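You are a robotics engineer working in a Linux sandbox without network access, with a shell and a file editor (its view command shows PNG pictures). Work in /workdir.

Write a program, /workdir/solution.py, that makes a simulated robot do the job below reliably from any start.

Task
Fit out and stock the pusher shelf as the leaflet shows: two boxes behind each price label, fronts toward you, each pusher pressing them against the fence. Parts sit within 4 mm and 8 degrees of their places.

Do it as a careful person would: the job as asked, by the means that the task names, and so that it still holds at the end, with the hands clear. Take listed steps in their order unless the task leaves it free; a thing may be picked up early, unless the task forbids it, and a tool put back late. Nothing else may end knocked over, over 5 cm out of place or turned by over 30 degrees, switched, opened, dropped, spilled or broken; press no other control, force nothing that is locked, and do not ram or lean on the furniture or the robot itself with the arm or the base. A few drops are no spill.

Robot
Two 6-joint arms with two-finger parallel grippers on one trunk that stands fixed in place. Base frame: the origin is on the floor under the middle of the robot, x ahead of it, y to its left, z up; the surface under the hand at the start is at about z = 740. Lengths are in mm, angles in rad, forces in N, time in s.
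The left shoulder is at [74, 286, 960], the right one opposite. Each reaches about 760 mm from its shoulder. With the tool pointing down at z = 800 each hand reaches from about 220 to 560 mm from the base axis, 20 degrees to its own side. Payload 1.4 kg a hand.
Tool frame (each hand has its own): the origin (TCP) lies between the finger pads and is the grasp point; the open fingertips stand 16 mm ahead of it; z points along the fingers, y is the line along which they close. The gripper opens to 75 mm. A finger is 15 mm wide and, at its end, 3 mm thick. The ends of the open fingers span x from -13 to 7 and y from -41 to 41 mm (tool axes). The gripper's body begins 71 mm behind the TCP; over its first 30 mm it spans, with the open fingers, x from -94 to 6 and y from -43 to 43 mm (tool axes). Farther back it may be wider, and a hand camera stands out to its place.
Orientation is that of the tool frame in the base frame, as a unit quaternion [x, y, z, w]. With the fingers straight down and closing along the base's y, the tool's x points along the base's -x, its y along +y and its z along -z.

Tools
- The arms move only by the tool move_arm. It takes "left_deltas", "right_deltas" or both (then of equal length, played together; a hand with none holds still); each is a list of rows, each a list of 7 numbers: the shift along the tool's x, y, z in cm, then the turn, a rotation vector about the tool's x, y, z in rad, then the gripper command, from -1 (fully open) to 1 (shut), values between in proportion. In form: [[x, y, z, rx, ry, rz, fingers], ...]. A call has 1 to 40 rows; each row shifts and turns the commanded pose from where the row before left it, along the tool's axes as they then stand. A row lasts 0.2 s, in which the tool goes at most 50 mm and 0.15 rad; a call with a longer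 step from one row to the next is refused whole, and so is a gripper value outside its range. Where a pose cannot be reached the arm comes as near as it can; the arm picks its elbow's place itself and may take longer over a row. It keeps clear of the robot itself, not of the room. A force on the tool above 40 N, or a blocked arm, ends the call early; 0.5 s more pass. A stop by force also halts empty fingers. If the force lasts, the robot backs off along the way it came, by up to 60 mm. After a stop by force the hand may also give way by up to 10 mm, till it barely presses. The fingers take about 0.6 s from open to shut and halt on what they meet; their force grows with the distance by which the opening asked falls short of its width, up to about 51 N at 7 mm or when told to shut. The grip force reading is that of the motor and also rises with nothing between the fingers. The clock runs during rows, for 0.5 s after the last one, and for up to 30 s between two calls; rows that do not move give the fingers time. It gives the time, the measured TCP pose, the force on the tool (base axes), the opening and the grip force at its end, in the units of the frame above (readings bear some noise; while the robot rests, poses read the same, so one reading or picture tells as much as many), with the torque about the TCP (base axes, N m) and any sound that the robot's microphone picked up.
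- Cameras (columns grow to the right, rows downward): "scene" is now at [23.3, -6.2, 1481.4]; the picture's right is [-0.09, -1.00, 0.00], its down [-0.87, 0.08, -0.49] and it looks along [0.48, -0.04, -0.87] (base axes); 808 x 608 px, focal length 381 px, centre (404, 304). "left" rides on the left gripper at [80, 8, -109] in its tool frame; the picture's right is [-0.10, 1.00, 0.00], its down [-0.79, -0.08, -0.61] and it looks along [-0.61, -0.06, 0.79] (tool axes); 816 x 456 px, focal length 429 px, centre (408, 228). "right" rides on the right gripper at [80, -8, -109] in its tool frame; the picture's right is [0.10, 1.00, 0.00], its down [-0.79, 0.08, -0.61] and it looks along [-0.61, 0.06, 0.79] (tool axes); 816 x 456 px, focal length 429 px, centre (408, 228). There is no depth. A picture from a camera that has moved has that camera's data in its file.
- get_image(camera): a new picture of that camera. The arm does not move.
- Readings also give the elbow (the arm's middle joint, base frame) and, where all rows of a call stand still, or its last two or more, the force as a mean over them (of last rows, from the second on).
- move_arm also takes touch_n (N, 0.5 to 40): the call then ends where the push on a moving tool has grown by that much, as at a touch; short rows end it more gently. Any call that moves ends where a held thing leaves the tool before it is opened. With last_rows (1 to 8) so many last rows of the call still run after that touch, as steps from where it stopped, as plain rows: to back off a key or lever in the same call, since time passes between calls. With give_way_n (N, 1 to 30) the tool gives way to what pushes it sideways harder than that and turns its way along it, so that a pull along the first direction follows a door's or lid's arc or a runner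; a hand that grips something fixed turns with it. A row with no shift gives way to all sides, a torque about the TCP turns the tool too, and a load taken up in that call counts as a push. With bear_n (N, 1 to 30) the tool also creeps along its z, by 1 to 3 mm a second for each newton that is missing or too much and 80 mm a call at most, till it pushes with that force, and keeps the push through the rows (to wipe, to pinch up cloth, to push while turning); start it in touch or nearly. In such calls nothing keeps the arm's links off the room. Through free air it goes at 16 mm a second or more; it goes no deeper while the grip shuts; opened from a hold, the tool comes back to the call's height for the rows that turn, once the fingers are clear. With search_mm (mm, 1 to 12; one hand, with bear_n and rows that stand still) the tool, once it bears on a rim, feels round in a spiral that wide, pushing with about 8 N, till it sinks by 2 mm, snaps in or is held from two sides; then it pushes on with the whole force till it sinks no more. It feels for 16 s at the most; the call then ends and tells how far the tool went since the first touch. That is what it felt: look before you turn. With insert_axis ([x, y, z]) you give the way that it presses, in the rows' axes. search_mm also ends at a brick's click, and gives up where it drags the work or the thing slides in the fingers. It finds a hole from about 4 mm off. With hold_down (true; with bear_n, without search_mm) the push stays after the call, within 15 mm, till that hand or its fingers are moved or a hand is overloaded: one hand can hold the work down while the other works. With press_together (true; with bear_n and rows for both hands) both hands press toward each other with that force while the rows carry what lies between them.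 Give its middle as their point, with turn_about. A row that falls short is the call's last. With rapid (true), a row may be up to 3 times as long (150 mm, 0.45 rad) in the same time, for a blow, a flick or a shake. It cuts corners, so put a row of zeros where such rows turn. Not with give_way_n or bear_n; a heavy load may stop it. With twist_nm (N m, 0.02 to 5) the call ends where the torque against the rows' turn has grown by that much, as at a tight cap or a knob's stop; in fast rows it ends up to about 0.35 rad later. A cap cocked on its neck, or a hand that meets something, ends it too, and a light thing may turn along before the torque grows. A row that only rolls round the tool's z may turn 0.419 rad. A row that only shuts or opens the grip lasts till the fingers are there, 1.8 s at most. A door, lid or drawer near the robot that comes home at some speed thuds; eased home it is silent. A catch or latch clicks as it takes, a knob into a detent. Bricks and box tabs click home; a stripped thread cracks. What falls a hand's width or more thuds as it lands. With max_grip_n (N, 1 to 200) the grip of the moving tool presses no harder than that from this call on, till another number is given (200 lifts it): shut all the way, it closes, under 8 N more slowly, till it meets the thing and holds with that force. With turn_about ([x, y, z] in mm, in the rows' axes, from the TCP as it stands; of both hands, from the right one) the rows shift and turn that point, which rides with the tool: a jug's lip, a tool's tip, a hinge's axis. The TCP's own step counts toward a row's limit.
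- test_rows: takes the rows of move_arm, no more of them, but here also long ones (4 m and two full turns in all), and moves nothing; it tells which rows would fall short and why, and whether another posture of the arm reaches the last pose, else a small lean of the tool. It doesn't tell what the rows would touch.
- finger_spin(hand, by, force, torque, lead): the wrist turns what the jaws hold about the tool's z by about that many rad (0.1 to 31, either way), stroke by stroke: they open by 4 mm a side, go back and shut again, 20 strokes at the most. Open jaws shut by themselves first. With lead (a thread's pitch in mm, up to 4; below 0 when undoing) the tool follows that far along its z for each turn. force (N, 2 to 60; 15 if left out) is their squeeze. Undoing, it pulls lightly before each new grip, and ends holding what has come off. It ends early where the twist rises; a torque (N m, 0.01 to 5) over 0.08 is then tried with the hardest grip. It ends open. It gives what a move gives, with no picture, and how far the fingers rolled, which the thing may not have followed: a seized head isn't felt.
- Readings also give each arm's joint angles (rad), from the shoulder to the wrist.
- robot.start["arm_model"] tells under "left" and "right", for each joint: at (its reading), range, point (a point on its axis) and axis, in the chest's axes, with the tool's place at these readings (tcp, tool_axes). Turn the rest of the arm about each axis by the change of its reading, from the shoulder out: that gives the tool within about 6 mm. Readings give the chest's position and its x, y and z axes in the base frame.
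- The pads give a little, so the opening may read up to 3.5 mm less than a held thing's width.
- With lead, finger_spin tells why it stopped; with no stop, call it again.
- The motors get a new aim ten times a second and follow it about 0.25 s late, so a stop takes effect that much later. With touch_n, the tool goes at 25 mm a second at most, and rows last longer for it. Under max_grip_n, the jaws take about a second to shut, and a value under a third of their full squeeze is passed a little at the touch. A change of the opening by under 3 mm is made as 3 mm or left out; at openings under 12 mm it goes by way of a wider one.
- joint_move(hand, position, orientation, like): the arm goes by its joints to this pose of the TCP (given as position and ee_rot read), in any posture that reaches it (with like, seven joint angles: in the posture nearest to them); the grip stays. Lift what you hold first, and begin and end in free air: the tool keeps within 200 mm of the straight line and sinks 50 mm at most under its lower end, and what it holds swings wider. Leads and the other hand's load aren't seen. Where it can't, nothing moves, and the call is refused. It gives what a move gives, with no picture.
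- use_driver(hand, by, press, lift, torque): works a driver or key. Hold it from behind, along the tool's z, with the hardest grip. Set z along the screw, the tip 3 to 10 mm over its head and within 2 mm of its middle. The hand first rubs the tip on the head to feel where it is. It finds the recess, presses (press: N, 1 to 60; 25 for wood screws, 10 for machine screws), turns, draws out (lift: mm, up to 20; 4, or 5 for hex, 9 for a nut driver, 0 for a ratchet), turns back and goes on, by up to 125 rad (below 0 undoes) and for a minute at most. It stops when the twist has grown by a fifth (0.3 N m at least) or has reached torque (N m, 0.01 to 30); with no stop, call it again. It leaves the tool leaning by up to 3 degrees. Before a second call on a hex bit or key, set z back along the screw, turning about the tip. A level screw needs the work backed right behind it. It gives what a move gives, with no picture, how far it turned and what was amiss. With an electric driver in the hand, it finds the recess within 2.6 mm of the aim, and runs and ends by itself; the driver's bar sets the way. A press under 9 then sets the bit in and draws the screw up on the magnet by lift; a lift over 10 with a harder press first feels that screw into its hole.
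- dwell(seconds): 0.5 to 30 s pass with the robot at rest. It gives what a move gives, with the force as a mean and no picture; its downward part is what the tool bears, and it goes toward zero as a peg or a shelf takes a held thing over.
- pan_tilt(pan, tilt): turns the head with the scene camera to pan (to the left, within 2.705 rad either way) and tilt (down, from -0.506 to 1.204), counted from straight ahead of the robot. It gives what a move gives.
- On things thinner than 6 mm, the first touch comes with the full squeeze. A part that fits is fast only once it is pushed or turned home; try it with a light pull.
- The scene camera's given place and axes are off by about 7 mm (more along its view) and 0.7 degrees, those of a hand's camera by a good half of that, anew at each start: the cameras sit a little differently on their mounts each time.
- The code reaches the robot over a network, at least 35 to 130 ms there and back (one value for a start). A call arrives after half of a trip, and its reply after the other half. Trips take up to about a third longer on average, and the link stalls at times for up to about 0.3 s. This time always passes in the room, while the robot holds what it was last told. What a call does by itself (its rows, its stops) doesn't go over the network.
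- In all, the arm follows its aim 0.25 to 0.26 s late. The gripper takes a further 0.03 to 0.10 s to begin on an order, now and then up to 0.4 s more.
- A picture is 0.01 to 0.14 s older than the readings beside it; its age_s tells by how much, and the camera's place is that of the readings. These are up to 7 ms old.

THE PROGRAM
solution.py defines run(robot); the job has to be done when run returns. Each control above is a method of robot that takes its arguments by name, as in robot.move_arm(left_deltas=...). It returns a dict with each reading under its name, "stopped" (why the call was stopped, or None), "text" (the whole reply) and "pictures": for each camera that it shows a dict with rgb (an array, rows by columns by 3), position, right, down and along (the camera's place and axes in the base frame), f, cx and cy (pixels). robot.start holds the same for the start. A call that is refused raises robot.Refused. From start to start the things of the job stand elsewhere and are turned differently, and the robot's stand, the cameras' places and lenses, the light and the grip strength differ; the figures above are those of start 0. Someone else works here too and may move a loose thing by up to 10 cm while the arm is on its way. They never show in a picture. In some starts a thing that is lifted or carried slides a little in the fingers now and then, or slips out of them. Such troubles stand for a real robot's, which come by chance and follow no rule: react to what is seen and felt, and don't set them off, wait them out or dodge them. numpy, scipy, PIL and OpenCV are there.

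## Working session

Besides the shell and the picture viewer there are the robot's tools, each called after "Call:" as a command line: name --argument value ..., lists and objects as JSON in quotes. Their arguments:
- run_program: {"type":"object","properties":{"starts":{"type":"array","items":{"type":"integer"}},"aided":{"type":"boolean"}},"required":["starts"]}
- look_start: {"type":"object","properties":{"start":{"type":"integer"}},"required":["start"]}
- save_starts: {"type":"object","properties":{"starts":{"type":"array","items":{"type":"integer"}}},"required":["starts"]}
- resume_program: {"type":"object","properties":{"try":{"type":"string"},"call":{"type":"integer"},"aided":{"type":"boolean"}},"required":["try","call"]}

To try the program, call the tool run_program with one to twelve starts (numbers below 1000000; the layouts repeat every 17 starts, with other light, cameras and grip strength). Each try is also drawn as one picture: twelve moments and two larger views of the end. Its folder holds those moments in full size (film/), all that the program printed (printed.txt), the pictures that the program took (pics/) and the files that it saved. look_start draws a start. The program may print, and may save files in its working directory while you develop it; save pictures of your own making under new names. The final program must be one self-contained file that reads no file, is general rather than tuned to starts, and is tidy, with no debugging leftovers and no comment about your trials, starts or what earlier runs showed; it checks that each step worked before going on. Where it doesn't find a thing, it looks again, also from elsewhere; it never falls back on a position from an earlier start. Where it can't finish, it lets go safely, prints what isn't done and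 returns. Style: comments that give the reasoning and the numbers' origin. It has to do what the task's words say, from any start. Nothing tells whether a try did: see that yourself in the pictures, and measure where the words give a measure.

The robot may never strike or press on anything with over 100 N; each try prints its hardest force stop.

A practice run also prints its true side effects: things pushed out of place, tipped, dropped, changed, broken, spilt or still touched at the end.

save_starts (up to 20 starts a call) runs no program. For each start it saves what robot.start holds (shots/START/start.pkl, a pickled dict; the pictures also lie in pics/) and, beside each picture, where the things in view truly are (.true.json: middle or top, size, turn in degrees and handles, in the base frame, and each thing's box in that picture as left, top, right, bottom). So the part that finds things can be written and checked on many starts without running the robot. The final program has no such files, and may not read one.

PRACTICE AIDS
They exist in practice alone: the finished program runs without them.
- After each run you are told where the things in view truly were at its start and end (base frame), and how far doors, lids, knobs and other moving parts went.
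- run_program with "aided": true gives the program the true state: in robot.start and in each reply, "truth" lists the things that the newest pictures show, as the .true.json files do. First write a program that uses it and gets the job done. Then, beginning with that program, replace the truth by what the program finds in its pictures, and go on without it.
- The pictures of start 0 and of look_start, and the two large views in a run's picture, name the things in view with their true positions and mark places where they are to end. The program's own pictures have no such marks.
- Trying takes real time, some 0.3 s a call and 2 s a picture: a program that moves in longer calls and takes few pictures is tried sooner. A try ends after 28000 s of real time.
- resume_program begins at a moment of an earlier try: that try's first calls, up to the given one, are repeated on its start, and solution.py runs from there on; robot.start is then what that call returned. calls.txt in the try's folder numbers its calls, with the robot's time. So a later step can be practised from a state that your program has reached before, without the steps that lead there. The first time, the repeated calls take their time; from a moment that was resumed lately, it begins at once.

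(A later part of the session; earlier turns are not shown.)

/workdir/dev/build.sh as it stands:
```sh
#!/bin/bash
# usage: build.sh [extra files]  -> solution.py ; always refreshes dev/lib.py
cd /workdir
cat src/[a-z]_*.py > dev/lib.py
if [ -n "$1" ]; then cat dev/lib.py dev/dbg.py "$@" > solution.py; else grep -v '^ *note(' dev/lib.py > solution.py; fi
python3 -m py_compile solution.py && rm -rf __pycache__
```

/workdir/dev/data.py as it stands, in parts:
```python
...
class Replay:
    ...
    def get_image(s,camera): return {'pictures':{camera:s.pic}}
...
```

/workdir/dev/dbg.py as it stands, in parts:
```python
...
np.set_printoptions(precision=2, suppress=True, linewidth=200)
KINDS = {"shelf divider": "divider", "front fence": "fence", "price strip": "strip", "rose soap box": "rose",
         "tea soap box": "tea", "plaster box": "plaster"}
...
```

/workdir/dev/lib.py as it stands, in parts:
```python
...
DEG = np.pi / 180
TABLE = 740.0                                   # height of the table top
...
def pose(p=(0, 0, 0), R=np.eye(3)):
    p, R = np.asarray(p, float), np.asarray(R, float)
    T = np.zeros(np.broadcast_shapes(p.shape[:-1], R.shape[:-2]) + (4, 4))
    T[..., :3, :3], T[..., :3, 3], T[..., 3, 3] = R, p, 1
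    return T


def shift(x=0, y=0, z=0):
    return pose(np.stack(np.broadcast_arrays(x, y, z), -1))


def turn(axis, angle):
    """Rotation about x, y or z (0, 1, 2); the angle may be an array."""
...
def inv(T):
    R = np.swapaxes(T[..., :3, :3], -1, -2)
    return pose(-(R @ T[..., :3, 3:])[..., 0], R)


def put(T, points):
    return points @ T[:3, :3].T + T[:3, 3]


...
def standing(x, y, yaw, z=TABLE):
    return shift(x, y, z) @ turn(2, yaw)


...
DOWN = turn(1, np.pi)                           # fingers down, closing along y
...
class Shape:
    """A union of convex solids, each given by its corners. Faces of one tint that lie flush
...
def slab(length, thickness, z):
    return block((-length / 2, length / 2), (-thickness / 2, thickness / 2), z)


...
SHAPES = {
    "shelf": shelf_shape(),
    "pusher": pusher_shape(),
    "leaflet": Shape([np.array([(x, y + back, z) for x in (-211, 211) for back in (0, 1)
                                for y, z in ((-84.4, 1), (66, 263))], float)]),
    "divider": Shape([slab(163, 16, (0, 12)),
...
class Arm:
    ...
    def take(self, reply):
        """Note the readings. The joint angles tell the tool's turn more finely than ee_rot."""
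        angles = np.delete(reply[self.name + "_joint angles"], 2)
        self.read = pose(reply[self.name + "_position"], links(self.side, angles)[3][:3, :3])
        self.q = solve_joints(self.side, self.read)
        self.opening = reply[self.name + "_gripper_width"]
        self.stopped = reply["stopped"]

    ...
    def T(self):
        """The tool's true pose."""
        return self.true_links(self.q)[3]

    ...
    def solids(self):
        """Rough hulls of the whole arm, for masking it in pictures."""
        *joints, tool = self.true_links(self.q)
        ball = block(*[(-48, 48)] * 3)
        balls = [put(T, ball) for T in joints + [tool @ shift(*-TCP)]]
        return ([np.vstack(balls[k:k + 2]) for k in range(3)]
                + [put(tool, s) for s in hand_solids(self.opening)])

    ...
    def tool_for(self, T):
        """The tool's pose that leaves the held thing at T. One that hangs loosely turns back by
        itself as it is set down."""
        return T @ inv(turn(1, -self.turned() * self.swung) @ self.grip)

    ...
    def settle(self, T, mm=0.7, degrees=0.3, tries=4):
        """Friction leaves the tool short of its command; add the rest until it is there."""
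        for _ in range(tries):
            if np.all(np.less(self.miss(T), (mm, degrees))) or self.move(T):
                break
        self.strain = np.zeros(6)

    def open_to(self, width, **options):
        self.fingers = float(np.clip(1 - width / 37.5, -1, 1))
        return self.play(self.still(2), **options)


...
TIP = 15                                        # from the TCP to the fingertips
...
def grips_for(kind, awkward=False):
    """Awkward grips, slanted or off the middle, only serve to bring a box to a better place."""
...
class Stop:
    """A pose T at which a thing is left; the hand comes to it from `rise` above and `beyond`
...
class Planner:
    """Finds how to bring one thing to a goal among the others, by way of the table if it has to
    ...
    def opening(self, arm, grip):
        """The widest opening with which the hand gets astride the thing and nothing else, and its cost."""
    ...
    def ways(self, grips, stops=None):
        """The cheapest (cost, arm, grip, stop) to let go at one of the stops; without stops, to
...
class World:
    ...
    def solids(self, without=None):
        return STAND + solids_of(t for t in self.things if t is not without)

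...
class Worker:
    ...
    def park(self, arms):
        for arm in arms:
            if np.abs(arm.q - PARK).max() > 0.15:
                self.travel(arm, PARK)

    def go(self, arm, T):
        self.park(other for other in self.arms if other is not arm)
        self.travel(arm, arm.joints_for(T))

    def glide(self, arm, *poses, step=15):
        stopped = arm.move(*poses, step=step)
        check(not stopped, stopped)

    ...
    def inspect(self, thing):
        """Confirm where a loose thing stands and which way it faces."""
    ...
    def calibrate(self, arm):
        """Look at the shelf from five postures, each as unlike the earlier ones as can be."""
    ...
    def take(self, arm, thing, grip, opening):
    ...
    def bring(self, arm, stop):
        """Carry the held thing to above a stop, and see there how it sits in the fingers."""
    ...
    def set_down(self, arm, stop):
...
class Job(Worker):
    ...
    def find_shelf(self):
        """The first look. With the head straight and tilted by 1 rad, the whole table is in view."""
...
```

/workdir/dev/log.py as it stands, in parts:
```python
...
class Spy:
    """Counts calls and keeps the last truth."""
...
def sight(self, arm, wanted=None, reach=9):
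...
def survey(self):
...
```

```bash
cd /workdir; cat src/b_shapes.py src/f_finding.py
```

```text
# ------------------------------------------------------------------ shapes

def block(x, y, z):
    return np.array(list(itertools.product(x, y, z)), float)


def across(outline, y):
    """Prism from an outline in x and z."""
    return np.array([(x, side, z) for x, z in outline for side in y], float)


class Shape:
    """A union of convex solids, each given by its corners. Faces of one tint that lie flush
    show no edge between them."""

    def __init__(self, solids, tints=None):
        planes, first, edges, tint, count = [], [], [], [], 0
        for k, corners in enumerate(solids):
            faces = ConvexHull(corners).equations
            faces = faces[np.unique(faces.round(4) + 0.0, axis=0, return_index=True)[1]]
            on = (np.abs(corners @ faces[:, :3].T + faces[:, 3]) < 1e-3).astype(int)
            edges += list(np.argwhere(np.triu(on @ on.T >= 2, 1)) + count)
            first.append(len(planes))
            planes += list(faces)
            tint += [tints[k] if tints else 0] * len(faces)
            count += len(corners)
        self.solids, self.corners = solids, np.vstack(solids)
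        self.planes, self.first, self.edges, self.tint = map(np.array, (planes, first, edges, tint))
        spans = np.abs(np.diff(self.corners[self.edges], axis=1)[:, 0])
        self.lengthwise = spans[:, 0] > 0.9 * np.linalg.norm(spans, axis=1)
        self.owner = np.searchsorted(self.first, np.arange(len(planes)), "right") - 1
        self.low, self.high = self.corners.min(0), self.corners.max(0)

    def hit(self, origin, rays):
        """How far along each ray the shape is met (inf: not at all), and on which face."""
        depth, face = np.full(len(rays), np.inf), np.zeros(len(rays), int)
        a, b = ((bound - origin) / (rays + 1e-12) for bound in (self.low - 1, self.high + 1))
        near = np.nonzero(np.minimum(a, b).max(1) < np.maximum(a, b).min(1))[0]
        if len(near):
            slope = rays[near] @ self.planes[:, :3].T + 1e-12
            reach = -(self.planes[:, :3] @ origin + self.planes[:, 3]) / slope
            inward = np.where(slope < 0, reach, -np.inf)
            enter = np.maximum.reduceat(inward, self.first, 1)
            leave = np.minimum.reduceat(np.where(slope > 0, reach, np.inf), self.first, 1)
            enter[(enter > leave) | (enter < 0)] = np.inf
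            depth[near] = enter.min(1)
            face[near] = np.where(self.owner == enter.argmin(1)[:, None], inward, -np.inf).argmax(1)
        return depth, face


# The kit's measures come from fitting these shapes to close pictures from all sides.
# Shelf axes: x away from the robot, y to the left, the origin on the table.
FLOOR, DECK = 10.0, 22.0                        # heights of the slots' floor and of the lanes
POCKET_X, POCKET_YS = 74, (163, 37, -89, -163)
FENCE_X, RIB_X = -19.2, -41.15
FENCE_FACE = FENCE_X + 1.8                      # where the boxes' fronts end up
LANES = {"rose": 100, "tea": -26, "plaster": -126}   # as the price labels read from the left
PRINTED = ("strip", *LANES)                     # the things that have a front
PUSHER_X, PUSHER_LOCK = -7.65, 134.5            # its plate at rest, and its way to the lock


def shelf_shape():
    wide, high = (-179.2, 179.2), (FLOOR, DECK)
    solids = [block((-48, 166.7), wide, (0, FLOOR)),
              block((RIB_X - 1, RIB_X + 1), (-160, 160), (FLOOR, 26.8))]
    solids += [block(x, wide, high) for x in ((-31.2, -26.4), (-12, -9.1), (156.7, 166.7))]
    solids += [block((-26.4, -12), (170.6 * s, 179.2 * s), high) for s in (-1, 1)]
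    rims = [wide[1]] + [y + 9.4 * s for y in POCKET_YS for s in (1, -1)] + [wide[0]]
    solids += [block((-9.1, 156.7), rims[k:k + 2], high) for k in range(0, 10, 2)]
    tracks = [block((-7, 153.7), (y - 5.9, y + 5.9), (DECK - 1, DECK + 0.05)) for y in LANES.values()]
    return Shape(solids + tracks, [0] * len(solids) + [1] * 3)


def pusher_shape():
    angles = (np.arange(8) + 0.5) * np.pi / 4
    spring = across(np.c_[15.45 + 12.1 * np.cos(angles), 39.5 + 12.1 * np.sin(angles)], (-10, 10))
    return Shape([block((-2.35, 2.35), (-21.4, 21.4), (23, 93.7)),
                  block((2.35, 31.35), (-15.9, 15.9), (23, 26.8)), spring], [0, 0, 1])


def slab(length, thickness, z):
    return block((-length / 2, length / 2), (-thickness / 2, thickness / 2), z)


# Loose things stand on z = 0 with their length along x; a printed front faces their -y.
SHAPES = {
    "shelf": shelf_shape(),
    "pusher": pusher_shape(),
    "leaflet": Shape([np.array([(x, y + back, z) for x in (-211, 211) for back in (0, 1)
                                for y, z in ((-84.4, 1), (66, 263))], float)]),
    "divider": Shape([slab(163, 16, (0, 12)),
                      across([(-80, 12), (80, 12), (80, 50), (66, 66), (-66, 66), (-80, 50)],
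                             (-1.45, 1.45))]),
    "fence": Shape([slab(340, 12, (0, 12)), slab(340, 3.6, (12, 46))]),
    "strip": Shape([slab(328, 10.8, (0, 30))]),
    "rose": Shape([slab(118, 42, (0, 82))]),
    "tea": Shape([slab(118, 42, (0, 82))]),
    "plaster": Shape([slab(66, 40, (0, 90))]),
}

# Sections of a finger from the tip up: z, x range, y range outward from the pad's tip.
FINGER = [(14.8, (-5.6, 6.5), (0, 2.8)), (-12.1, (-29.3, 6.6), (0.8, 7.5)),
          (-48, (-52, 6.8), (1.9, 22.3)), (-63, (-92, 6.8), (2.3, 22.5))]


def finger_solids(opening):
    solids = []
    for s in (-1, 1):
        rings = [block(x, s * (opening / 2 + np.array(y)), [z]) for z, x, y in FINGER]
        solids += [np.vstack(rings[k:k + 2]) for k in range(3)]
    return solids


def hand_solids(opening):
    """Fingers, their slides, the gripper's body, its motor and the camera on its stick."""
    half = opening / 2 + 23
    return finger_solids(opening) + [
        block((-94, 7), (-half, half), (-72, -54)), block((-94, 6), (-43, 43), (-101, -71)),
        block((-78, -10), (-34, 34), (-170, -101)), block((-10, 75), (-14, 14), (-128, -112)),
        block((68, 108), (-24, 24), (-140, -98))]


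class Thing:
    """A shape at a pose T. C is the covariance of a twist in its own axes; None: it is fixed."""

    def __init__(self, kind, T, C=None, shape=None):
        self.kind, self.T, self.C, self.shape = kind, T, C, shape or SHAPES[kind]
        self.home = None                        # the step that has put it in its place
        self.inspected = False                  # whether a hand's camera has confirmed place and front

    @property
    def on_shelf(self):
        return self.T[2, 3] > TABLE + FLOOR / 2


# ------------------------------------------------------------------ finding things

KIT = {"strip": 1, "rose": 2, "tea": 2, "plaster": 2, "fence": 1, "divider": 4}    # plainest first
FOUND = 0.38                                    # real things rate 0.42 to 0.8, clutter up to 0.36
UNMOVED = 0.1                                   # bonus of the place at which a thing was before

# Logarithms of red and of blue over green, measured against the table's colour.
TINTS = {"grey": (0, 0), "shelf": (-0.055, 0.08), "fence": (-0.07, 0.02), "pusher": (0.66, -0.9),
         "rose": (0.19, 0.1), "tea": (-0.155, -0.21), "plaster": (-0.13, 0.17), "strip": (-0.7, -0.88)}


def tint(rgb):
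    log = np.log(np.maximum(rgb, 3))
    return log[..., [0, 2]] - log[..., 1:2]


@functools.cache
def edge_samples(kind):
    """Points on a shape's edges, with the edge's direction and the normals of the two faces that
    meet there. Short edges get more than their share, since they tell where a long thing ends."""
    rows = []
    for solid in SHAPES[kind].solids:
        part = Shape([solid])
        for a, b in part.corners[part.edges]:
            faces = part.planes[np.abs(part.planes @ np.c_[np.r_[a, 1], np.r_[b, 1]]).max(1) < 1e-3, :3]
            count = int(np.sqrt(np.linalg.norm(b - a)) / 1.6)
            rows += [(a + (b - a) * (k + 0.5) / count, b - a, *faces[:2]) for k in range(count)]
    return tuple(np.array(column, np.float32) for column in zip(*rows))


class Finder:
    """Searches a picture, of about 2 mm a pixel, for things that stand on the table."""

    def __init__(self, view):
        self.view, self.field = view, view.edge_field(0.8)
        view.hidden[[0, -1]] = view.hidden[:, [0, -1]] = True   # stands for all outside the picture
        self.grid = np.indices(view.size).T.reshape(-1, 2)
        x, y, _ = view.on_level(self.grid, TABLE).T
        ahead = (np.abs(x - 480) < 220) & (np.abs(y) < 500) & ~view.hidden.ravel()     # mostly table
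        tints = tint(cv2.GaussianBlur(view.image, (0, 0), 0.8))
        tints -= np.median(tints.reshape(-1, 2)[ahead], 0)
        nearest = np.argmin([((tints - np.float32(t)) ** 2).sum(-1) for t in TINTS.values()], 0)
        self.tinted = {kind: (nearest == k) & ~view.hidden for k, kind in enumerate(TINTS)}
        self.tinted["divider"] = self.tinted["leaflet"] = nearest <= 2

    def lookup(self, image, uv):
        u, v = np.moveaxis((uv + 0.5).astype(int).clip(0, self.view.size - 1), -1, 0)
        return image[v, u]

    def colour_share(self, kind, poses, taken):
        """How much of a thing has its colour at each pose. Dividers are as grey as the table; for
        them the table beside the foot is looked at too, which rules out the table's edge and legs."""
        across, up = {"fence": ([0], [0.6]), "divider": ([-2.5, 0, 2.5], [0, 1])}.get(kind, ([-0.6, 0.6], [1]))
        points = block(np.linspace(-0.9, 0.9, 7), across, up) * SHAPES[kind].high
        uv = self.view.pixels(put_all(poses, points))
        shown = ~self.lookup(self.view.hidden, uv)
        right = self.lookup(self.tinted[kind] | (taken & (kind == "divider")), uv)
        return (right & shown).sum(1) / np.maximum(shown.sum(1), 0.7 * len(points))

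    def edge_share(self, kind, poses, taken):
        """How well a thing's edges show at each pose, leaving out the pixels already taken."""
        X, along, *faces = edge_samples(kind)
        M = (inv(self.view.T) @ poses).astype(np.float32)
        P, along = put_all(M, X), along @ np.swapaxes(M[:, :3, :3], 1, 2)
        eye = inv(M)[:, :3, 3]
        facing = np.maximum(*(eye @ n.T - (n * X).sum(1) for n in faces)) > 0
        flat = P[..., :2] / np.maximum(P[..., 2:], 1)
        uv, tangent = self.view.centre + self.view.f * flat, along[..., :2] - flat * along[..., 2:]
        strength = -(self.lookup(self.field, uv) * doubled(tangent)).sum(-1) / ((tangent ** 2).sum(-1) + 1)
        counted = facing & ~self.lookup(taken, uv)
        return (strength * counted).sum(1) / np.maximum(counted.sum(1), 0.7 * facing.sum(1))

    def proposals(self, kind, taken, inside):
        """Poses at which an edge in the picture is the middle of one of the thing's top edges."""
        shape = SHAPES[kind]
        near = cv2.dilate(self.tinted[kind].astype(np.uint8), np.ones((5, 5))) > 0
        at = self.grid[((np.linalg.norm(self.field, axis=2) > 0.3) & near & ~taken).ravel()]
        angle = np.arctan2(*self.lookup(self.field, at).T[::-1]) / 2
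        a, b = (self.view.on_level(at + k * np.c_[-np.sin(angle), np.cos(angle)], TABLE + shape.high[2])
                for k in (0, 1))
        lines = standing(a[:, 0], a[:, 1], np.arctan2(*(b - a).T[1::-1]) % np.pi - np.pi)[inside(a)]
        sides = shape.corners[shape.corners[:, 2] == shape.high[2], 1]
        offsets = (sides.min(), sides.max()) if np.ptp(sides) > 5 else [sides.mean()]
        return np.vstack([lines @ turn(2, k * 3.5 / shape.high[0]) @ shift(y=-offset)
                          for k in range(-3, 4) for offset in offsets])

    def rate(self, thing, known, taken):
        """Fit a thing to the picture, and rate it by its edges and its colour."""
        view, camera = self.view, (self.view.T, self.view.C)
        thing.C, view.C = spread((6, 3, 0), (0, 0, 3)), spread(0.3, 0.05)
        match = fit(view, [thing], known + [thing], (2, 1.2, 0.7))[0][0]
        view.T, view.C = camera
        edges, colour = (share(thing.kind, thing.T[None], taken)[0] for share in (self.edge_share, self.colour_share))
        return np.sqrt(max(match * edges * colour, 0))

    def search(self, kind, known, inside, earlier=()):
        """The rating of the best place for one more thing of this kind, and the thing there.
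        `inside` tells at which points it may stand. One of the `earlier` things may come back,
        with a bonus for being where it was."""
        view, tips = self.view, np.outer([-1, 1], [SHAPES[kind].high[0], 0, 0])
        taken = view.hidden | view.cover(solids_of(known), 1)
        poses = self.proposals(kind, taken, inside)
        colours = in_parts(lambda part: self.colour_share(kind, part, taken), poses)
        poses, colours = poses[colours > 0.4], colours[colours > 0.4]
        scores = colours ** 2 * in_parts(lambda part: self.edge_share(kind, part, taken), poses)
        found = [(self.rate(Thing(kind, old.T), known, taken) + UNMOVED, old) for old in earlier]
        for _ in range(min(len(poses), 6)):
            thing = Thing(kind, poses[scores.argmax()])
            scores[np.abs(put_all(poses, tips) - put(thing.T, tips)).max((1, 2)) < 9] = -1
            found.append((self.rate(thing, known, taken), thing))
        return max(found, key=lambda rated: rated[0], default=(0.0, None))

    def shelf(self):
        """The shelf, from its three orange pushers, or None. A wooden floor has their colour too."""
        _, _, stats, centres = cv2.connectedComponentsWithStats(
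            cv2.morphologyEx(self.tinted["pusher"].astype(np.uint8), cv2.MORPH_OPEN, np.ones((5, 5))))
        points = self.view.on_level(centres[1:][np.argsort(-stats[1:, cv2.CC_STAT_AREA])], TABLE + 58)
        points = points[(np.abs(points[:, :2] - [480, 0]) < [230, 450]).all(1)][:12]
        ys = np.array(list(LANES.values()))
        for left, middle, right in itertools.permutations(points, 3):
            T = standing(*middle[:2], np.arctan2(*(left - right)[1::-1]) - np.pi / 2) @ shift(-PUSHER_X, -ys[1])
            if np.abs(put(T, block([PUSHER_X], ys, [58])) - [left, middle, right]).max() < 12:
                shelf = Thing("shelf", T)
                if locate(self.view, shelf, [shelf], 12, 3)[0] > 0.45:
                    return Thing("shelf", shelf.T)
        return None

    def pusher_travel(self, rest):
        """How far back a pusher stands from its pose at rest, or None if it is hidden. Seen from
        the front, the top of its plate is the last orange along its track."""
        travels = np.arange(-10, PUSHER_LOCK + 20)
        tops = put_all(rest @ shift(travels), block([0], (-10, 0, 10), [SHAPES["pusher"].high[2]]))
        orange = self.lookup(self.tinted["pusher"], self.view.pixels(tops)).mean(1) > 0.5
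        return float(np.clip(travels[orange].max() - 3, 0, PUSHER_LOCK)) if orange.sum() > 1 else None


def facing(view, thing, things):
    """1 if the thing's front is where its pose has it, -1 if opposite, 0 if this picture can't tell."""
    def shown(x, y, z):
        points = put(thing.T, block(x, y, z))
        uv = view.pixels(points)
        seen = view.shows(uv) & (view.cast(uv, things)[0] > put(inv(view.T), points)[:, 2] - 2)
        return sample(view.image, uv), seen

    (long, half, top), eye = thing.shape.high, put(inv(thing.T), view.T[:3, 3])
    side = np.sign(eye[1])
    if thing.kind == "plaster":
        # Both faces bear the same print, but the name on the lid stands 3.5 mm behind the middle.
        x = np.linspace(-0.65, 0.65, 40) * long
        (back, a), (front, b) = (shown(x, s * np.arange(2.5, 8), [top]) for s in (1, -1))
        if (a & b).sum() < 60:
            return 0
        darker = np.log(front[a & b].mean() / back[a & b].mean())
        return np.sign(darker) if abs(darker) > 0.06 else 0
    if abs(eye[1]) < 0.3 * np.linalg.norm(eye):                 # print fades at a glancing angle
        return 0
    if thing.kind == "strip":
        # Three white labels lie on its green front, one before each lane.
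        x = side * (np.array(list(LANES.values()))[:, None] + np.linspace(-16, 16, 9)).ravel()
        (label, a), (green, b) = (shown(x + d, [side * half], (10, 14, 18)) for d in (0, side * 50))
        if (a & b).sum() < 20:
            return 0
        whiter = (tint(label) - tint(green))[a & b, 1].mean()
        return -side if whiter > 0.3 else side if whiter < 0.1 else 0
    # A soap box has bold print in front and small print behind. In blots of 2.5 to 7 mm the
    # brightness varies by 7 to 18 % on the one and by up to 3 % on the other.
    x = np.arange(7 - long, long - 7)
    colours, seen = shown(x, [side * half], np.arange(7, top - 7))
    seen = binary_erosion(seen.reshape(len(x), -1), iterations=7, border_value=1)
    if seen.sum() < 1200:
        return 0
    light = np.log(colours.mean(1) + 3).reshape(seen.shape) * seen
    fine, coarse = (gaussian_filter(light, mm)[seen] / gaussian_filter(1.0 * seen, mm)[seen] for mm in (2.5, 7))
    bold = np.std(fine - coarse)
    return -side if bold > 0.055 else side if bold < 0.04 else 0


def seating(view, thing, things, rim):
    """1 if a part sits in the seat that its pose gives, -1 if an end is still up on the rim (the
    pose then follows it), 0 if this picture can't tell."""
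    seat, camera, results = thing.T, (view.T, view.C), []
    for a, b in itertools.product((0, rim), repeat=2):
        view.T, view.C = camera
        thing.T = seat @ shift(z=(a + b) / 2) @ turn(1, (a - b) / (2 * thing.shape.high[0]))
        thing.C = spread((2, 0.7, 0.7), (1, 0.2, 0.3))
        match, count = fit(view, [thing], things, (2, 1.2, 0.7))
        results.append((match[0] * (count[0] > 60), thing.T))
    view.T, view.C = camera
    seated, raised = results[0], max(results[1:], key=lambda r: r[0])
    note("   seating", np.array([r[0] for r in results]))
    sure = abs(seated[0] - raised[0]) > 0.08 and max(seated[0], raised[0]) > 0.45
    thing.T = raised[1] if sure and raised[0] > seated[0] else seat
    return np.sign(seated[0] - raised[0]) * sure


class World:
    """What is known of the things on the table."""

    def __init__(self, finder):
        self.shelf = finder.shelf()
        check(self.shelf, "the shelf is not in sight")
        self.pushers, self.parts = {lane: Thing("pusher", self.pusher_at(lane, 0)) for lane in LANES}, []
        rating, self.leaflet = finder.search("leaflet", [self.shelf], lambda p: self.within(p, 250, 550, 300))
        check(rating > FOUND, "the leaflet is not in sight")
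        self.ground = put(self.shelf.T, self.shelf.shape.corners)[:, :2]    # points known to lie on the table

    @property
    def things(self):
        return [self.shelf, self.leaflet, *self.pushers.values(), *self.parts]

    def solids(self, without=None):
        return STAND + solids_of(t for t in self.things if t is not without)

    def within(self, points, near, far, aside):
        x, y, _ = put(inv(self.shelf.T), points).T
        return (near < x) & (x < far) & (np.abs(y) < aside)

    def travel(self, lane):
        """How far a lane's pusher stands back from its rest."""
        return (inv(self.shelf.T) @ self.pushers[lane].T)[0, 3] - PUSHER_X

    def pusher_at(self, lane, travel):
        return self.shelf.T @ shift(PUSHER_X + travel, LANES[lane])

    def boxes_in(self, lane):
        """The boxes that stand in a lane, from the back to the front."""
        return sorted((t for t in self.parts if t.home and t.kind == lane), key=lambda t: -t.T[0, 3])

    def close_up(self, lane):
        """Move a lane's boxes as far forward as its pusher must have pushed them."""
        limit = PUSHER_X + self.travel(lane) + SHAPES["pusher"].low[0]
        for box in self.boxes_in(lane):
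            x, y = (inv(self.shelf.T) @ box.T)[:2, 3]
            if x > limit - box.shape.high[1]:
                x = limit - box.shape.high[1]
                box.T = self.shelf.T @ standing(x, y, -np.pi / 2, DECK)
            limit = x - box.shape.high[1]

    def missing(self):
        return list((collections.Counter(KIT) - collections.Counter(t.kind for t in self.parts)).elements())

    def refine(self, view, used, wanted=None, reach=9):
        """Fit the camera and these things together, the wanted one after a search within `reach`.
        Returns each thing's match and number of points."""
        before = {t: t.T for t in used}
        if wanted:
            locate(view, wanted, self.things, reach, reach / 2.5)
            before[wanted] = wanted.T if reach > 9 else before[wanted]
        for t in used:
            t.C = (None if t is self.shelf else spread((1.5, 0.3, 0), 0) if t.kind == "pusher" else
                   spread(1, (1.5, 0.3, 0.5)) if t.home else
                   spread((4, 4, 0), (0, 0, 2)) / (9 if t.inspected and t is not wanted else 1))
        found = dict(zip(used, zip(*fit(view, used, self.things, expected=before))))
        for t, (match, count) in found.items():
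            # What sits in a seat or on a track is better known from that than from a picture.
            if t.kind == "pusher" or (t.home and t.kind not in LANES) or match < 0.34 or count < 30:
                t.T = before[t]
        return found

    def find_missing(self, finder, earlier=()):
        """Search a picture for the parts that are not accounted for."""
        for kind in self.missing():
            rating, thing = finder.search(kind, self.things, lambda p: self.within(p, -260, 320, 640),
                                          [t for t in earlier if t.kind == kind and t not in self.parts])
            note("   found", kind, rating, thing in earlier)
            if rating > FOUND:
                self.parts.append(thing)

    def check_front(self, view, thing):
        """Turn a thing's pose round if its print shows it to be wrong. Returns what `facing` does."""
        sign = facing(view, thing, self.things) if thing.kind in PRINTED else 1
        if sign < 0:
            thing.T = thing.T @ turn(2, np.pi)
        return sign

    def survey(self, finder):
        """Bring everything up to date from a picture of the head camera."""
        earlier, self.parts = [t for t in self.parts if not t.on_shelf], [t for t in self.parts if t.on_shelf]
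        for lane, pusher in self.pushers.items():
            travel = finder.pusher_travel(self.pusher_at(lane, 0))
            if travel is not None:
                pusher.T = self.pusher_at(lane, PUSHER_LOCK if travel > PUSHER_LOCK - 8 else travel * (travel > 8))
            self.close_up(lane)
        self.find_missing(finder, earlier)
        self.refine(finder.view, self.things)
        # What this picture doesn't show is still in the way until a closer look says otherwise.
        for thing in earlier:
            if thing not in self.parts and thing.kind in self.missing():
                thing.inspected = False
                self.parts.append(thing)

    def note_ground(self, thing):
        ground = np.vstack([self.ground, put(thing.T, thing.shape.corners)[:, :2]])
        self.ground = ground[ConvexHull(ground).vertices]
```

```bash
cd /workdir; cat dev/dbg.py | head -70; cat > dev/flip.py <<'E'

def truth_near(job, name, point):
    job.robot.get_image(camera="scene")
    return min((t for t in SPY.truth if t["name"] == name), key=lambda t: np.linalg.norm(np.array(t["centre"][:2]) - point[:2]))

def run(robot):
    global SPY
    SPY = Spy(robot)
    job = Job(SPY); job.find_shelf(); job.calibrate(job.arms[0]); job.survey()
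    w, arm = job.world, job.arms[0]
    kind = "rose"; name = "rose soap box"
    box = min((t for t in w.parts if t.kind == kind), key=lambda t: t.T[0, 3])
    job.inspect(box)
    H, T2 = box.shape.high[2], box.shape.high[1] * 2
    for n, (beta, d, press, roll) in enumerate([(30, 7, 8, 0), (30, 7, 8, 90), (15, 6, 5, 0), (0, 7, 8, 90), (40, 10, 12, 90)]):
        planner = Planner([arm], box, w.solids(without=box), w.ground)
        spot = Stop(standing(400, 540, -np.pi / 2))
        takes, gives = planner.ways(grips_for(kind)), planner.ways(grips_for(kind), [spot])
        _, _, grip, _ = min([(a[0] + b[0], *b[1:]) for a in takes for b in gives if a[1:3] == b[1:3]], key=lambda x: x[0])
        job.take(arm, box, grip, planner.opening(arm, grip)[0]); job.set_down(arm, spot)
        # topple it away from the robot
        arm.open_to(0)
        P = shift(400 - 21 - 25, 540, TABLE + 72) @ turn(1, -20 * DEG) @ DOWN @ shift(z=-TIP)
        job.go(arm, shift(z=50) @ P); job.glide(arm, P); job.glide(arm, shift(x=70) @ P, step=6); job.glide(arm, shift(z=60) @ P)
        job.park([arm])
        t = truth_near(job, name, np.array([450, 540])); print("toppled", t)
        yaw = (t["yaw"] + 180) % 180 - 180
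        box.shape, box.T = Shape([slab(118, H, (0, T2))]), inv(SPY.frame) @ standing(*t["centre"][:2], yaw * DEG)
        pivot = box.T @ shift(y=-H / 2)
        R = turn(0, beta * DEG) @ turn(2, (90 + roll) * DEG) @ DOWN @ shift(z=-TIP)
        def at(a, p):
            return pivot @ pose(put(turn(0, a * DEG), np.array([0, d, T2 - p]))) @ R
        job.go(arm, shift(z=45) @ at(0, 0)); job.sight(arm)
        job.glide(arm, at(0, -5)); arm.settle(at(0, -5))
        job.glide(arm, at(0, press), step=4)
        for a in range(15, 91, 15):
            job.glide(arm, at(a - 7.5, press), at(a, press), step=4)
            SPY.get_image(camera="left")
            t = min((t for t in SPY.truth if t["name"] == name), key=lambda t: np.linalg.norm(np.array(t["centre"][:2]) - [430, 540]))
            print(n, a, "tip", put(inv(pivot), put(arm.T, np.array([0, 0, TIP]))).round(1), t["centre"], t["yaw"], t["tilt"])
        job.glide(arm, shift(x=-40, z=15) @ arm.T, step=5); job.glide(arm, shift(z=100) @ arm.T)
        box.shape, box.T = SHAPES[kind], standing(400, 540, -np.pi / 2)
        job.park([arm])
        t = truth_near(job, name, np.array([420, 540])); print("result", t)
        if t["tilt"] > 5: break
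        box.T = inv(SPY.frame) @ standing(*t["centre"][:2], t["yaw"] * DEG)
E
dev/build.sh dev/log.py dev/flip.py
```

```text
# ================================================================== development aids
import pickle, time
from PIL import Image
np.set_printoptions(precision=2, suppress=True, linewidth=200)
KINDS = {"shelf divider": "divider", "front fence": "fence", "price strip": "strip", "rose soap box": "rose",
         "tea soap box": "tea", "plaster box": "plaster"}

def overlay(view, used, things=None, k=2, flip=False, hidden=False):
    rgb = view.rgb.copy()
    if hidden:
        rgb[view.hidden] //= 2
    im = cv2.resize(rgb, None, fx=k, fy=k, interpolation=cv2.INTER_CUBIC)
    for t in used:
        uv = view.edges(t, things or used, 4)[2]
        for u, v in uv:
            cv2.circle(im, (int(round(((u + .5) * k - .5) * 16)), int(round(((v + .5) * k - .5) * 16))), 10, (255, 0, 0), -1, cv2.LINE_AA, 4)
    return im[::-1, ::-1].copy() if flip else im

def true_things(truth):
    out = []
    for t in truth:
        if t["name"] in KINDS:
            kind = KINDS[t["name"]]
            yaw = (t["yaw"] + (90 if kind == "divider" else 0)) * DEG
            out.append(Thing(kind, standing(*t["centre"][:2], yaw, t["foot_top_z"][0])))
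    return out

def true_shelf(truth):
    for t in truth:
        for name, y in zip(("left pusher", "middle pusher", "right pusher"), (100, -26, -126)):
            if t["name"] == name:
                return standing(t["centre"][0] - t["now"], t["centre"][1] - y, 0)

def show(T):
    return np.r_[T[:3, 3], Rotation.from_matrix(T[:3, :3]).as_euler("xyz", degrees=True)].round(1)

def tw(T):
    v = untwist(T)
    return np.r_[v[:3], v[3:] / DEG].round(2)


def true_leaflet(truth, shelf):
    for t in truth:
        if t["name"] == "leaflet":
            return Thing("leaflet", standing(*t["centre"][:2], t["yaw"] * DEG))
    return Thing("leaflet", shelf.T @ standing(315, 0, -np.pi / 2, 0))
```

Call:
run_program --starts '[6]' --aided true

```text
start 6: the program crashed; ended at 294 s after 208 calls; force stops 1, the hardest at 40 N; side effects: none; picture: runs/028_start6/film.png
truly, at the start (base frame, mm): shelf divider middle [426.0, -339.0, 773.0], turned -88.0 degrees; shelf divider middle [415.0, -406.0, 773.0], turned -91.0 degrees; shelf divider middle [501.0, -449.0, 773.0], turned -89.0 degrees; shelf divider middle [408.0, -548.0, 773.0], turned -101.0 degrees; front fence middle [371.0, -85.0, 763.0], turned -95.0 degrees; rose soap box middle [356.0, 204.0, 781.0], turned -90.0 degrees; rose soap box middle [491.0, 166.0, 781.0], turned -94.0 degrees; tea soap box middle [428.0, 206.0, 781.0], turned -90.0 degrees; tea soap box middle [596.0, 205.0, 781.0], turned 68.0 degrees; plaster box middle [435.0, 356.0, 785.0], turned -76.0 degrees; plaster box middle [621.0, 337.0, 785.0], turned -100.0 degrees; price strip middle [327.0, -62.0, 755.0], turned -90.0 degrees; right pusher middle [456.0, -226.0, 788.0], slid to -0.0 (shut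 0.0, open 135.0); left pusher middle [456.0, 0.0, 788.0], slid to -0.0 (shut 0.0, open 135.0); middle pusher middle [456.0, -126.0, 788.0], slid to -0.0 (shut 0.0, open 135.0)
truly, at the end (base frame, mm): shelf divider middle [426.0, -339.0, 773.0], turned -88.0 degrees; shelf divider middle [415.0, -406.0, 773.0], turned -91.0 degrees; shelf divider middle [501.0, -449.0, 773.0], turned -89.0 degrees; shelf divider middle [408.0, -548.0, 773.0], turned -101.0 degrees; front fence middle [371.0, -85.0, 763.0], turned -95.0 degrees; rose soap box middle [441.0, 547.0, 781.0], turned -93.0 degrees; rose soap box middle [491.0, 166.0, 781.0], turned -94.0 degrees; tea soap box middle [428.0, 206.0, 781.0], turned -90.0 degrees; tea soap box middle [596.0, 205.0, 781.0], turned 68.0 degrees; plaster box middle [435.0, 356.0, 785.0], turned -76.0 degrees; plaster box middle [621.0, 337.0, 785.0], turned -100.0 degrees; price strip middle [327.0, -62.0, 755.0], turned -90.0 degrees; right pusher middle [456.0, -226.0, 788.0], slid to -0.0 (shut 0.0, open 135.0)
truly, parts that move: right pusher slides from 0 (shut) to 135 (open) mm: -0 at the start, -0 to -0 on the way, -0 at the end; left pusher slides from 0 (shut) to 135 (open) mm: -0 at the start, -0 to -0 on the way, -0 at the end; middle pusher slides from 0 (shut) to 135 (open) mm: -0 at the start, -0 to -0 on the way, -0 at the end
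toppled {'name': 'rose soap box', 'centre': [443.0, 545.0, 781.0], 'size': [118.0, 42.0, 82.0], 'yaw': -92.0, 'tilt': 0, 'foot_top_z': [740.0, 822.0]}
0 15 tip [-0.4 -1.1 31.4] [444.0, 544.0, 781.0] -92.0 0
0 30 tip [  0.9 -10.7  32. ] [444.0, 544.0, 781.0] -92.0 0
0 45 tip [ -0.7 -20.8  29.6] [444.0, 544.0, 781.0] -92.0 0
0 60 tip [ -1.  -24.1  25.7] [444.0, 544.0, 781.0] -92.0 0
0 75 tip [ -0.3 -32.   15.4] [444.0, 544.0, 781.0] -92.0 0
0 90 tip [ -0.6 -34.    7.9] [444.0, 544.0, 781.0] -92.0 0
result {'name': 'rose soap box', 'centre': [444.0, 544.0, 781.0], 'size': [118.0, 42.0, 82.0], 'yaw': -92.0, 'tilt': 0, 'foot_top_z': [740.0, 822.0]}
toppled {'name': 'rose soap box', 'centre': [438.0, 544.0, 781.0], 'size': [118.0, 42.0, 82.0], 'yaw': -89.0, 'tilt': 0, 'foot_top_z': [740.0, 822.0]}
1 15 tip [ 1.6 -2.7 30.1] [438.0, 544.0, 781.0] -89.0 0
1 30 tip [ -0.3 -11.3  33.1] [438.0, 544.0, 781.0] -89.0 0
1 45 tip [ -0.9 -18.9  30.3] [438.0, 544.0, 781.0] -89.0 0
1 60 tip [ -0.1 -26.   25.4] [438.0, 544.0, 781.0] -89.0 0
1 75 tip [  0.7 -31.6  15. ] [438.0, 544.0, 781.0] -89.0 0
1 90 tip [ -0.2 -33.6   7. ] [438.0, 544.0, 781.0] -89.0 0
result {'name': 'rose soap box', 'centre': [438.0, 544.0, 781.0], 'size': [118.0, 42.0, 82.0], 'yaw': -89.0, 'tilt': 0, 'foot_top_z': [740.0, 822.0]}
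toppled {'name': 'rose soap box', 'centre': [440.0, 546.0, 781.0], 'size': [118.0, 42.0, 82.0], 'yaw': -93.0, 'tilt': 0, 'foot_top_z': [740.0, 822.0]}
Traceback (most recent call last):
  File "solution.py", line 2302, in run
    job.glide(arm, at(0, press), step=4)
    ~~~~~~~~~^^^^^^^^^^^^^^^^^^^^^^^^^^^
  File "solution.py", line 1612, in glide
    check(not stopped, stopped)
    ~~~~~^^^^^^^^^^^^^^^^^^^^^^
  File "solution.py", line 590, in check
    raise Trouble(trouble)
<run_path>.Trouble: stopped in row 3 (left hand): the force on the tool passed its limit at 40 N (the readings are from after the stop); the commanded pose is now the measured one
```

```bash
cd /workdir; cat > dev/flip.py <<'E'

def truth_near(job, name, point):
    job.robot.get_image(camera="scene")
    return min((t for t in SPY.truth if t["name"] == name), key=lambda t: np.linalg.norm(np.array(t["centre"][:2]) - point[:2]))

def run(robot):
    global SPY
    SPY = Spy(robot)
    job = Job(SPY); job.find_shelf(); job.calibrate(job.arms[0]); job.survey()
    w, arm = job.world, job.arms[0]
    kind = "rose"; name = "rose soap box"
    box = min((t for t in w.parts if t.kind == kind), key=lambda t: t.T[0, 3])
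    job.inspect(box)
    H, T2 = box.shape.high[2], box.shape.high[1] * 2
    for n, (beta, d, press, roll) in enumerate([(30, 7, 8, 0), (30, 7, 8, 90), (15, 6, 5, 0), (0, 7, 8, 90), (40, 10, 12, 90)]):
        planner = Planner([arm], box, w.solids(without=box), w.ground)
        upright = standing(380, 540, -np.pi / 2)
        spot = Stop(upright @ shift(y=21, z=2) @ turn(0, -38 * DEG) @ shift(y=-21))
        takes, gives = planner.ways(grips_for(kind)), planner.ways(grips_for(kind), [spot])
        _, _, grip, _ = min([(a[0] + b[0], *b[1:]) for a in takes for b in gives if a[1:3] == b[1:3]], key=lambda x: x[0])
        job.take(arm, box, grip, planner.opening(arm, grip)[0]); job.bring(arm, spot)
        job.glide(arm, arm.tool_for(spot.T), step=8); arm.settle(arm.tool_for(spot.T))
        box.T, arm.held, arm.load = upright, None, 0
        arm.open_to(60); job.glide(arm, arm.T @ shift(z=-50), step=8); job.glide(arm, shift(z=40) @ arm.T)
        arm.open_to(0)
        job.park([arm])
        t = truth_near(job, name, np.array([450, 540])); print("toppled", t)
        if t["tilt"] < 80: break
        yaw = (t["yaw"] + 180) % 180 - 180
        box.shape, box.T = Shape([slab(118, H, (0, T2))]), inv(SPY.frame) @ standing(*t["centre"][:2], yaw * DEG)
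        pivot = box.T @ shift(y=-H / 2)
        R = turn(0, beta * DEG) @ turn(2, (90 + roll) * DEG) @ DOWN @ shift(z=-TIP)
        def at(a, p):
            return pivot @ pose(put(turn(0, a * DEG), np.array([0, d, T2 - p]))) @ R
        job.go(arm, shift(z=45) @ at(0, 0)); job.sight(arm)
        job.glide(arm, at(0, -5)); arm.settle(at(0, -5))
        job.glide(arm, at(0, press), step=4)
        for a in range(15, 91, 15):
            job.glide(arm, at(a - 7.5, press), at(a, press), step=4)
            SPY.get_image(camera="scene")
            t = min((t for t in SPY.truth if t["name"] == name), key=lambda t: np.linalg.norm(np.array(t["centre"][:2]) - [430, 540]))
            print(n, a, "tip", put(inv(pivot), put(arm.T, np.array([0, 0, TIP]))).round(1), t["centre"], t["yaw"], t["tilt"])
        job.glide(arm, shift(x=-40, z=15) @ arm.T, step=5); job.glide(arm, shift(z=100) @ arm.T)
        box.shape, box.T = SHAPES[kind], standing(400, 540, -np.pi / 2)
        job.park([arm])
        t = truth_near(job, name, np.array([420, 540])); print("result", t)
        if t["tilt"] > 5: break
        box.T = inv(SPY.frame) @ standing(*t["centre"][:2], t["yaw"] * DEG)
E
dev/build.sh dev/log.py dev/flip.py
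```

```text
(no output)
```

Call:
run_program --starts '[6]' --aided true

```text
start 6: the program crashed; ended at 128 s after 65 calls; force stops 0; side effects: none; picture: runs/029_start6/film.png
truly, at the start (base frame, mm): shelf divider middle [426.0, -339.0, 773.0], turned -88.0 degrees; shelf divider middle [415.0, -406.0, 773.0], turned -91.0 degrees; shelf divider middle [501.0, -449.0, 773.0], turned -89.0 degrees; shelf divider middle [408.0, -548.0, 773.0], turned -101.0 degrees; front fence middle [371.0, -85.0, 763.0], turned -95.0 degrees; rose soap box middle [356.0, 204.0, 781.0], turned -90.0 degrees; rose soap box middle [491.0, 166.0, 781.0], turned -94.0 degrees; tea soap box middle [428.0, 206.0, 781.0], turned -90.0 degrees; tea soap box middle [596.0, 205.0, 781.0], turned 68.0 degrees; plaster box middle [435.0, 356.0, 785.0], turned -76.0 degrees; plaster box middle [621.0, 337.0, 785.0], turned -100.0 degrees; price strip middle [327.0, -62.0, 755.0], turned -90.0 degrees; right pusher middle [456.0, -226.0, 788.0], slid to -0.0 (shut 0.0, open 135.0); left pusher middle [456.0, 0.0, 788.0], slid to -0.0 (shut 0.0, open 135.0); middle pusher middle [456.0, -126.0, 788.0], slid to -0.0 (shut 0.0, open 135.0)
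truly, at the end (base frame, mm): shelf divider middle [426.0, -339.0, 773.0], turned -88.0 degrees; shelf divider middle [415.0, -406.0, 773.0], turned -91.0 degrees; shelf divider middle [501.0, -449.0, 773.0], turned -89.0 degrees; shelf divider middle [408.0, -548.0, 773.0], turned -101.0 degrees; front fence middle [371.0, -85.0, 763.0], turned -95.0 degrees; rose soap box middle [410.0, 552.0, 784.0], turned -90.0 degrees; rose soap box middle [491.0, 166.0, 781.0], turned -94.0 degrees; tea soap box middle [428.0, 206.0, 781.0], turned -90.0 degrees; tea soap box middle [596.0, 205.0, 781.0], turned 68.0 degrees; plaster box middle [435.0, 356.0, 785.0], turned -76.0 degrees; plaster box middle [621.0, 337.0, 785.0], turned -100.0 degrees; price strip middle [327.0, -62.0, 755.0], turned -90.0 degrees; right pusher middle [456.0, -226.0, 788.0], slid to -0.0 (shut 0.0, open 135.0)
truly, parts that move: right pusher slides from 0 (shut) to 135 (open) mm: -0 at the start, -0 to -0 on the way, -0 at the end; left pusher slides from 0 (shut) to 135 (open) mm: -0 at the start, -0 to -0 on the way, -0 at the end; middle pusher slides from 0 (shut) to 135 (open) mm: -0 at the start, -0 to -0 on the way, -0 at the end
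Traceback (most recent call last):
  File "solution.py", line 2291, in run
    arm.open_to(60); job.glide(arm, arm.T @ shift(z=-50), step=8); job.glide(arm, shift(z=40) @ arm.T)
                     ~~~~~~~~~^^^^^^^^^^^^^^^^^^^^^^^^^^^^^^^^^^^
  File "solution.py", line 1611, in glide
    stopped = arm.move(*poses, step=step)
  File "solution.py", line 776, in move
    check(joint_room(q).min() > -0.02, "the way leads out of reach")
    ~~~~~^^^^^^^^^^^^^^^^^^^^^^^^^^^^^^^^^^^^^^^^^^^^^^^^^^^^^^^^^^^
  File "solution.py", line 590, in check
    raise Trouble(trouble)
<run_path>.Trouble: the way leads out of reach
```

```bash
cd /workdir; python3 - <<'E'
s=open('dev/flip.py').read()
s=s.replace("upright = standing(380, 540, -np.pi / 2)","upright = standing(340, 480, 0)")
s=s.replace("np.array([450, 540])","np.array([340, 540])").replace("[430, 540]","[340, 520]").replace("np.array([420, 540])","np.array([340, 500])")
s=s.replace('yaw = (t["yaw"] + 180) % 180 - 180','yaw = (t["yaw"] + 90) % 180 - 90')
s=s.replace("shift(x=-40, z=15)","shift(y=-40, z=15)").replace("standing(400, 540, -np.pi / 2)","standing(340, 500, 0)")
open('dev/flip.py','w').write(s)
E
dev/build.sh dev/log.py dev/flip.py
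```

```text
(no output)
```

Call:
run_program --starts '[6]' --aided true

```text
start 6: the program crashed; ended at 127 s after 58 calls; force stops 0; side effects: none; picture: runs/030_start6/film.png
truly, at the start (base frame, mm): shelf divider middle [426.0, -339.0, 773.0], turned -88.0 degrees; shelf divider middle [415.0, -406.0, 773.0], turned -91.0 degrees; shelf divider middle [501.0, -449.0, 773.0], turned -89.0 degrees; shelf divider middle [408.0, -548.0, 773.0], turned -101.0 degrees; front fence middle [371.0, -85.0, 763.0], turned -95.0 degrees; rose soap box middle [356.0, 204.0, 781.0], turned -90.0 degrees; rose soap box middle [491.0, 166.0, 781.0], turned -94.0 degrees; tea soap box middle [428.0, 206.0, 781.0], turned -90.0 degrees; tea soap box middle [596.0, 205.0, 781.0], turned 68.0 degrees; plaster box middle [435.0, 356.0, 785.0], turned -76.0 degrees; plaster box middle [621.0, 337.0, 785.0], turned -100.0 degrees; price strip middle [327.0, -62.0, 755.0], turned -90.0 degrees; right pusher middle [456.0, -226.0, 788.0], slid to -0.0 (shut 0.0, open 135.0); left pusher middle [456.0, 0.0, 788.0], slid to -0.0 (shut 0.0, open 135.0); middle pusher middle [456.0, -126.0, 788.0], slid to -0.0 (shut 0.0, open 135.0)
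truly, at the end (base frame, mm): shelf divider middle [426.0, -339.0, 773.0], turned -88.0 degrees; shelf divider middle [415.0, -406.0, 773.0], turned -91.0 degrees; shelf divider middle [501.0, -449.0, 773.0], turned -89.0 degrees; shelf divider middle [408.0, -548.0, 773.0], turned -101.0 degrees; front fence middle [371.0, -85.0, 763.0], turned -95.0 degrees; rose soap box middle [329.0, 536.0, 761.0], turned 3.0 degrees; rose soap box middle [491.0, 166.0, 781.0], turned -94.0 degrees; tea soap box middle [428.0, 206.0, 781.0], turned -90.0 degrees; tea soap box middle [596.0, 205.0, 781.0], turned 68.0 degrees; plaster box middle [435.0, 356.0, 785.0], turned -76.0 degrees; plaster box middle [621.0, 337.0, 785.0], turned -100.0 degrees; price strip middle [327.0, -62.0, 755.0], turned -90.0 degrees; right pusher middle [456.0, -226.0, 788.0], slid to -0.0 (shut 0.0, open 135.0)
truly, parts that move: right pusher slides from 0 (shut) to 135 (open) mm: -0 at the start, -0 to -0 on the way, -0 at the end; left pusher slides from 0 (shut) to 135 (open) mm: -0 at the start, -0 to -0 on the way, -0 at the end; middle pusher slides from 0 (shut) to 135 (open) mm: -0 at the start, -0 to -0 on the way, -0 at the end
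Traceback (most recent call last):
  File "solution.py", line 2291, in run
    arm.open_to(60); job.glide(arm, arm.T @ shift(z=-50), step=8); job.glide(arm, shift(z=40) @ arm.T)
                                                                   ~~~~~~~~~^^^^^^^^^^^^^^^^^^^^^^^^^^
  File "solution.py", line 1611, in glide
    stopped = arm.move(*poses, step=step)
  File "solution.py", line 776, in move
    check(joint_room(q).min() > -0.02, "the way leads out of reach")
    ~~~~~^^^^^^^^^^^^^^^^^^^^^^^^^^^^^^^^^^^^^^^^^^^^^^^^^^^^^^^^^^^
  File "solution.py", line 590, in check
    raise Trouble(trouble)
<run_path>.Trouble: the way leads out of reach
```

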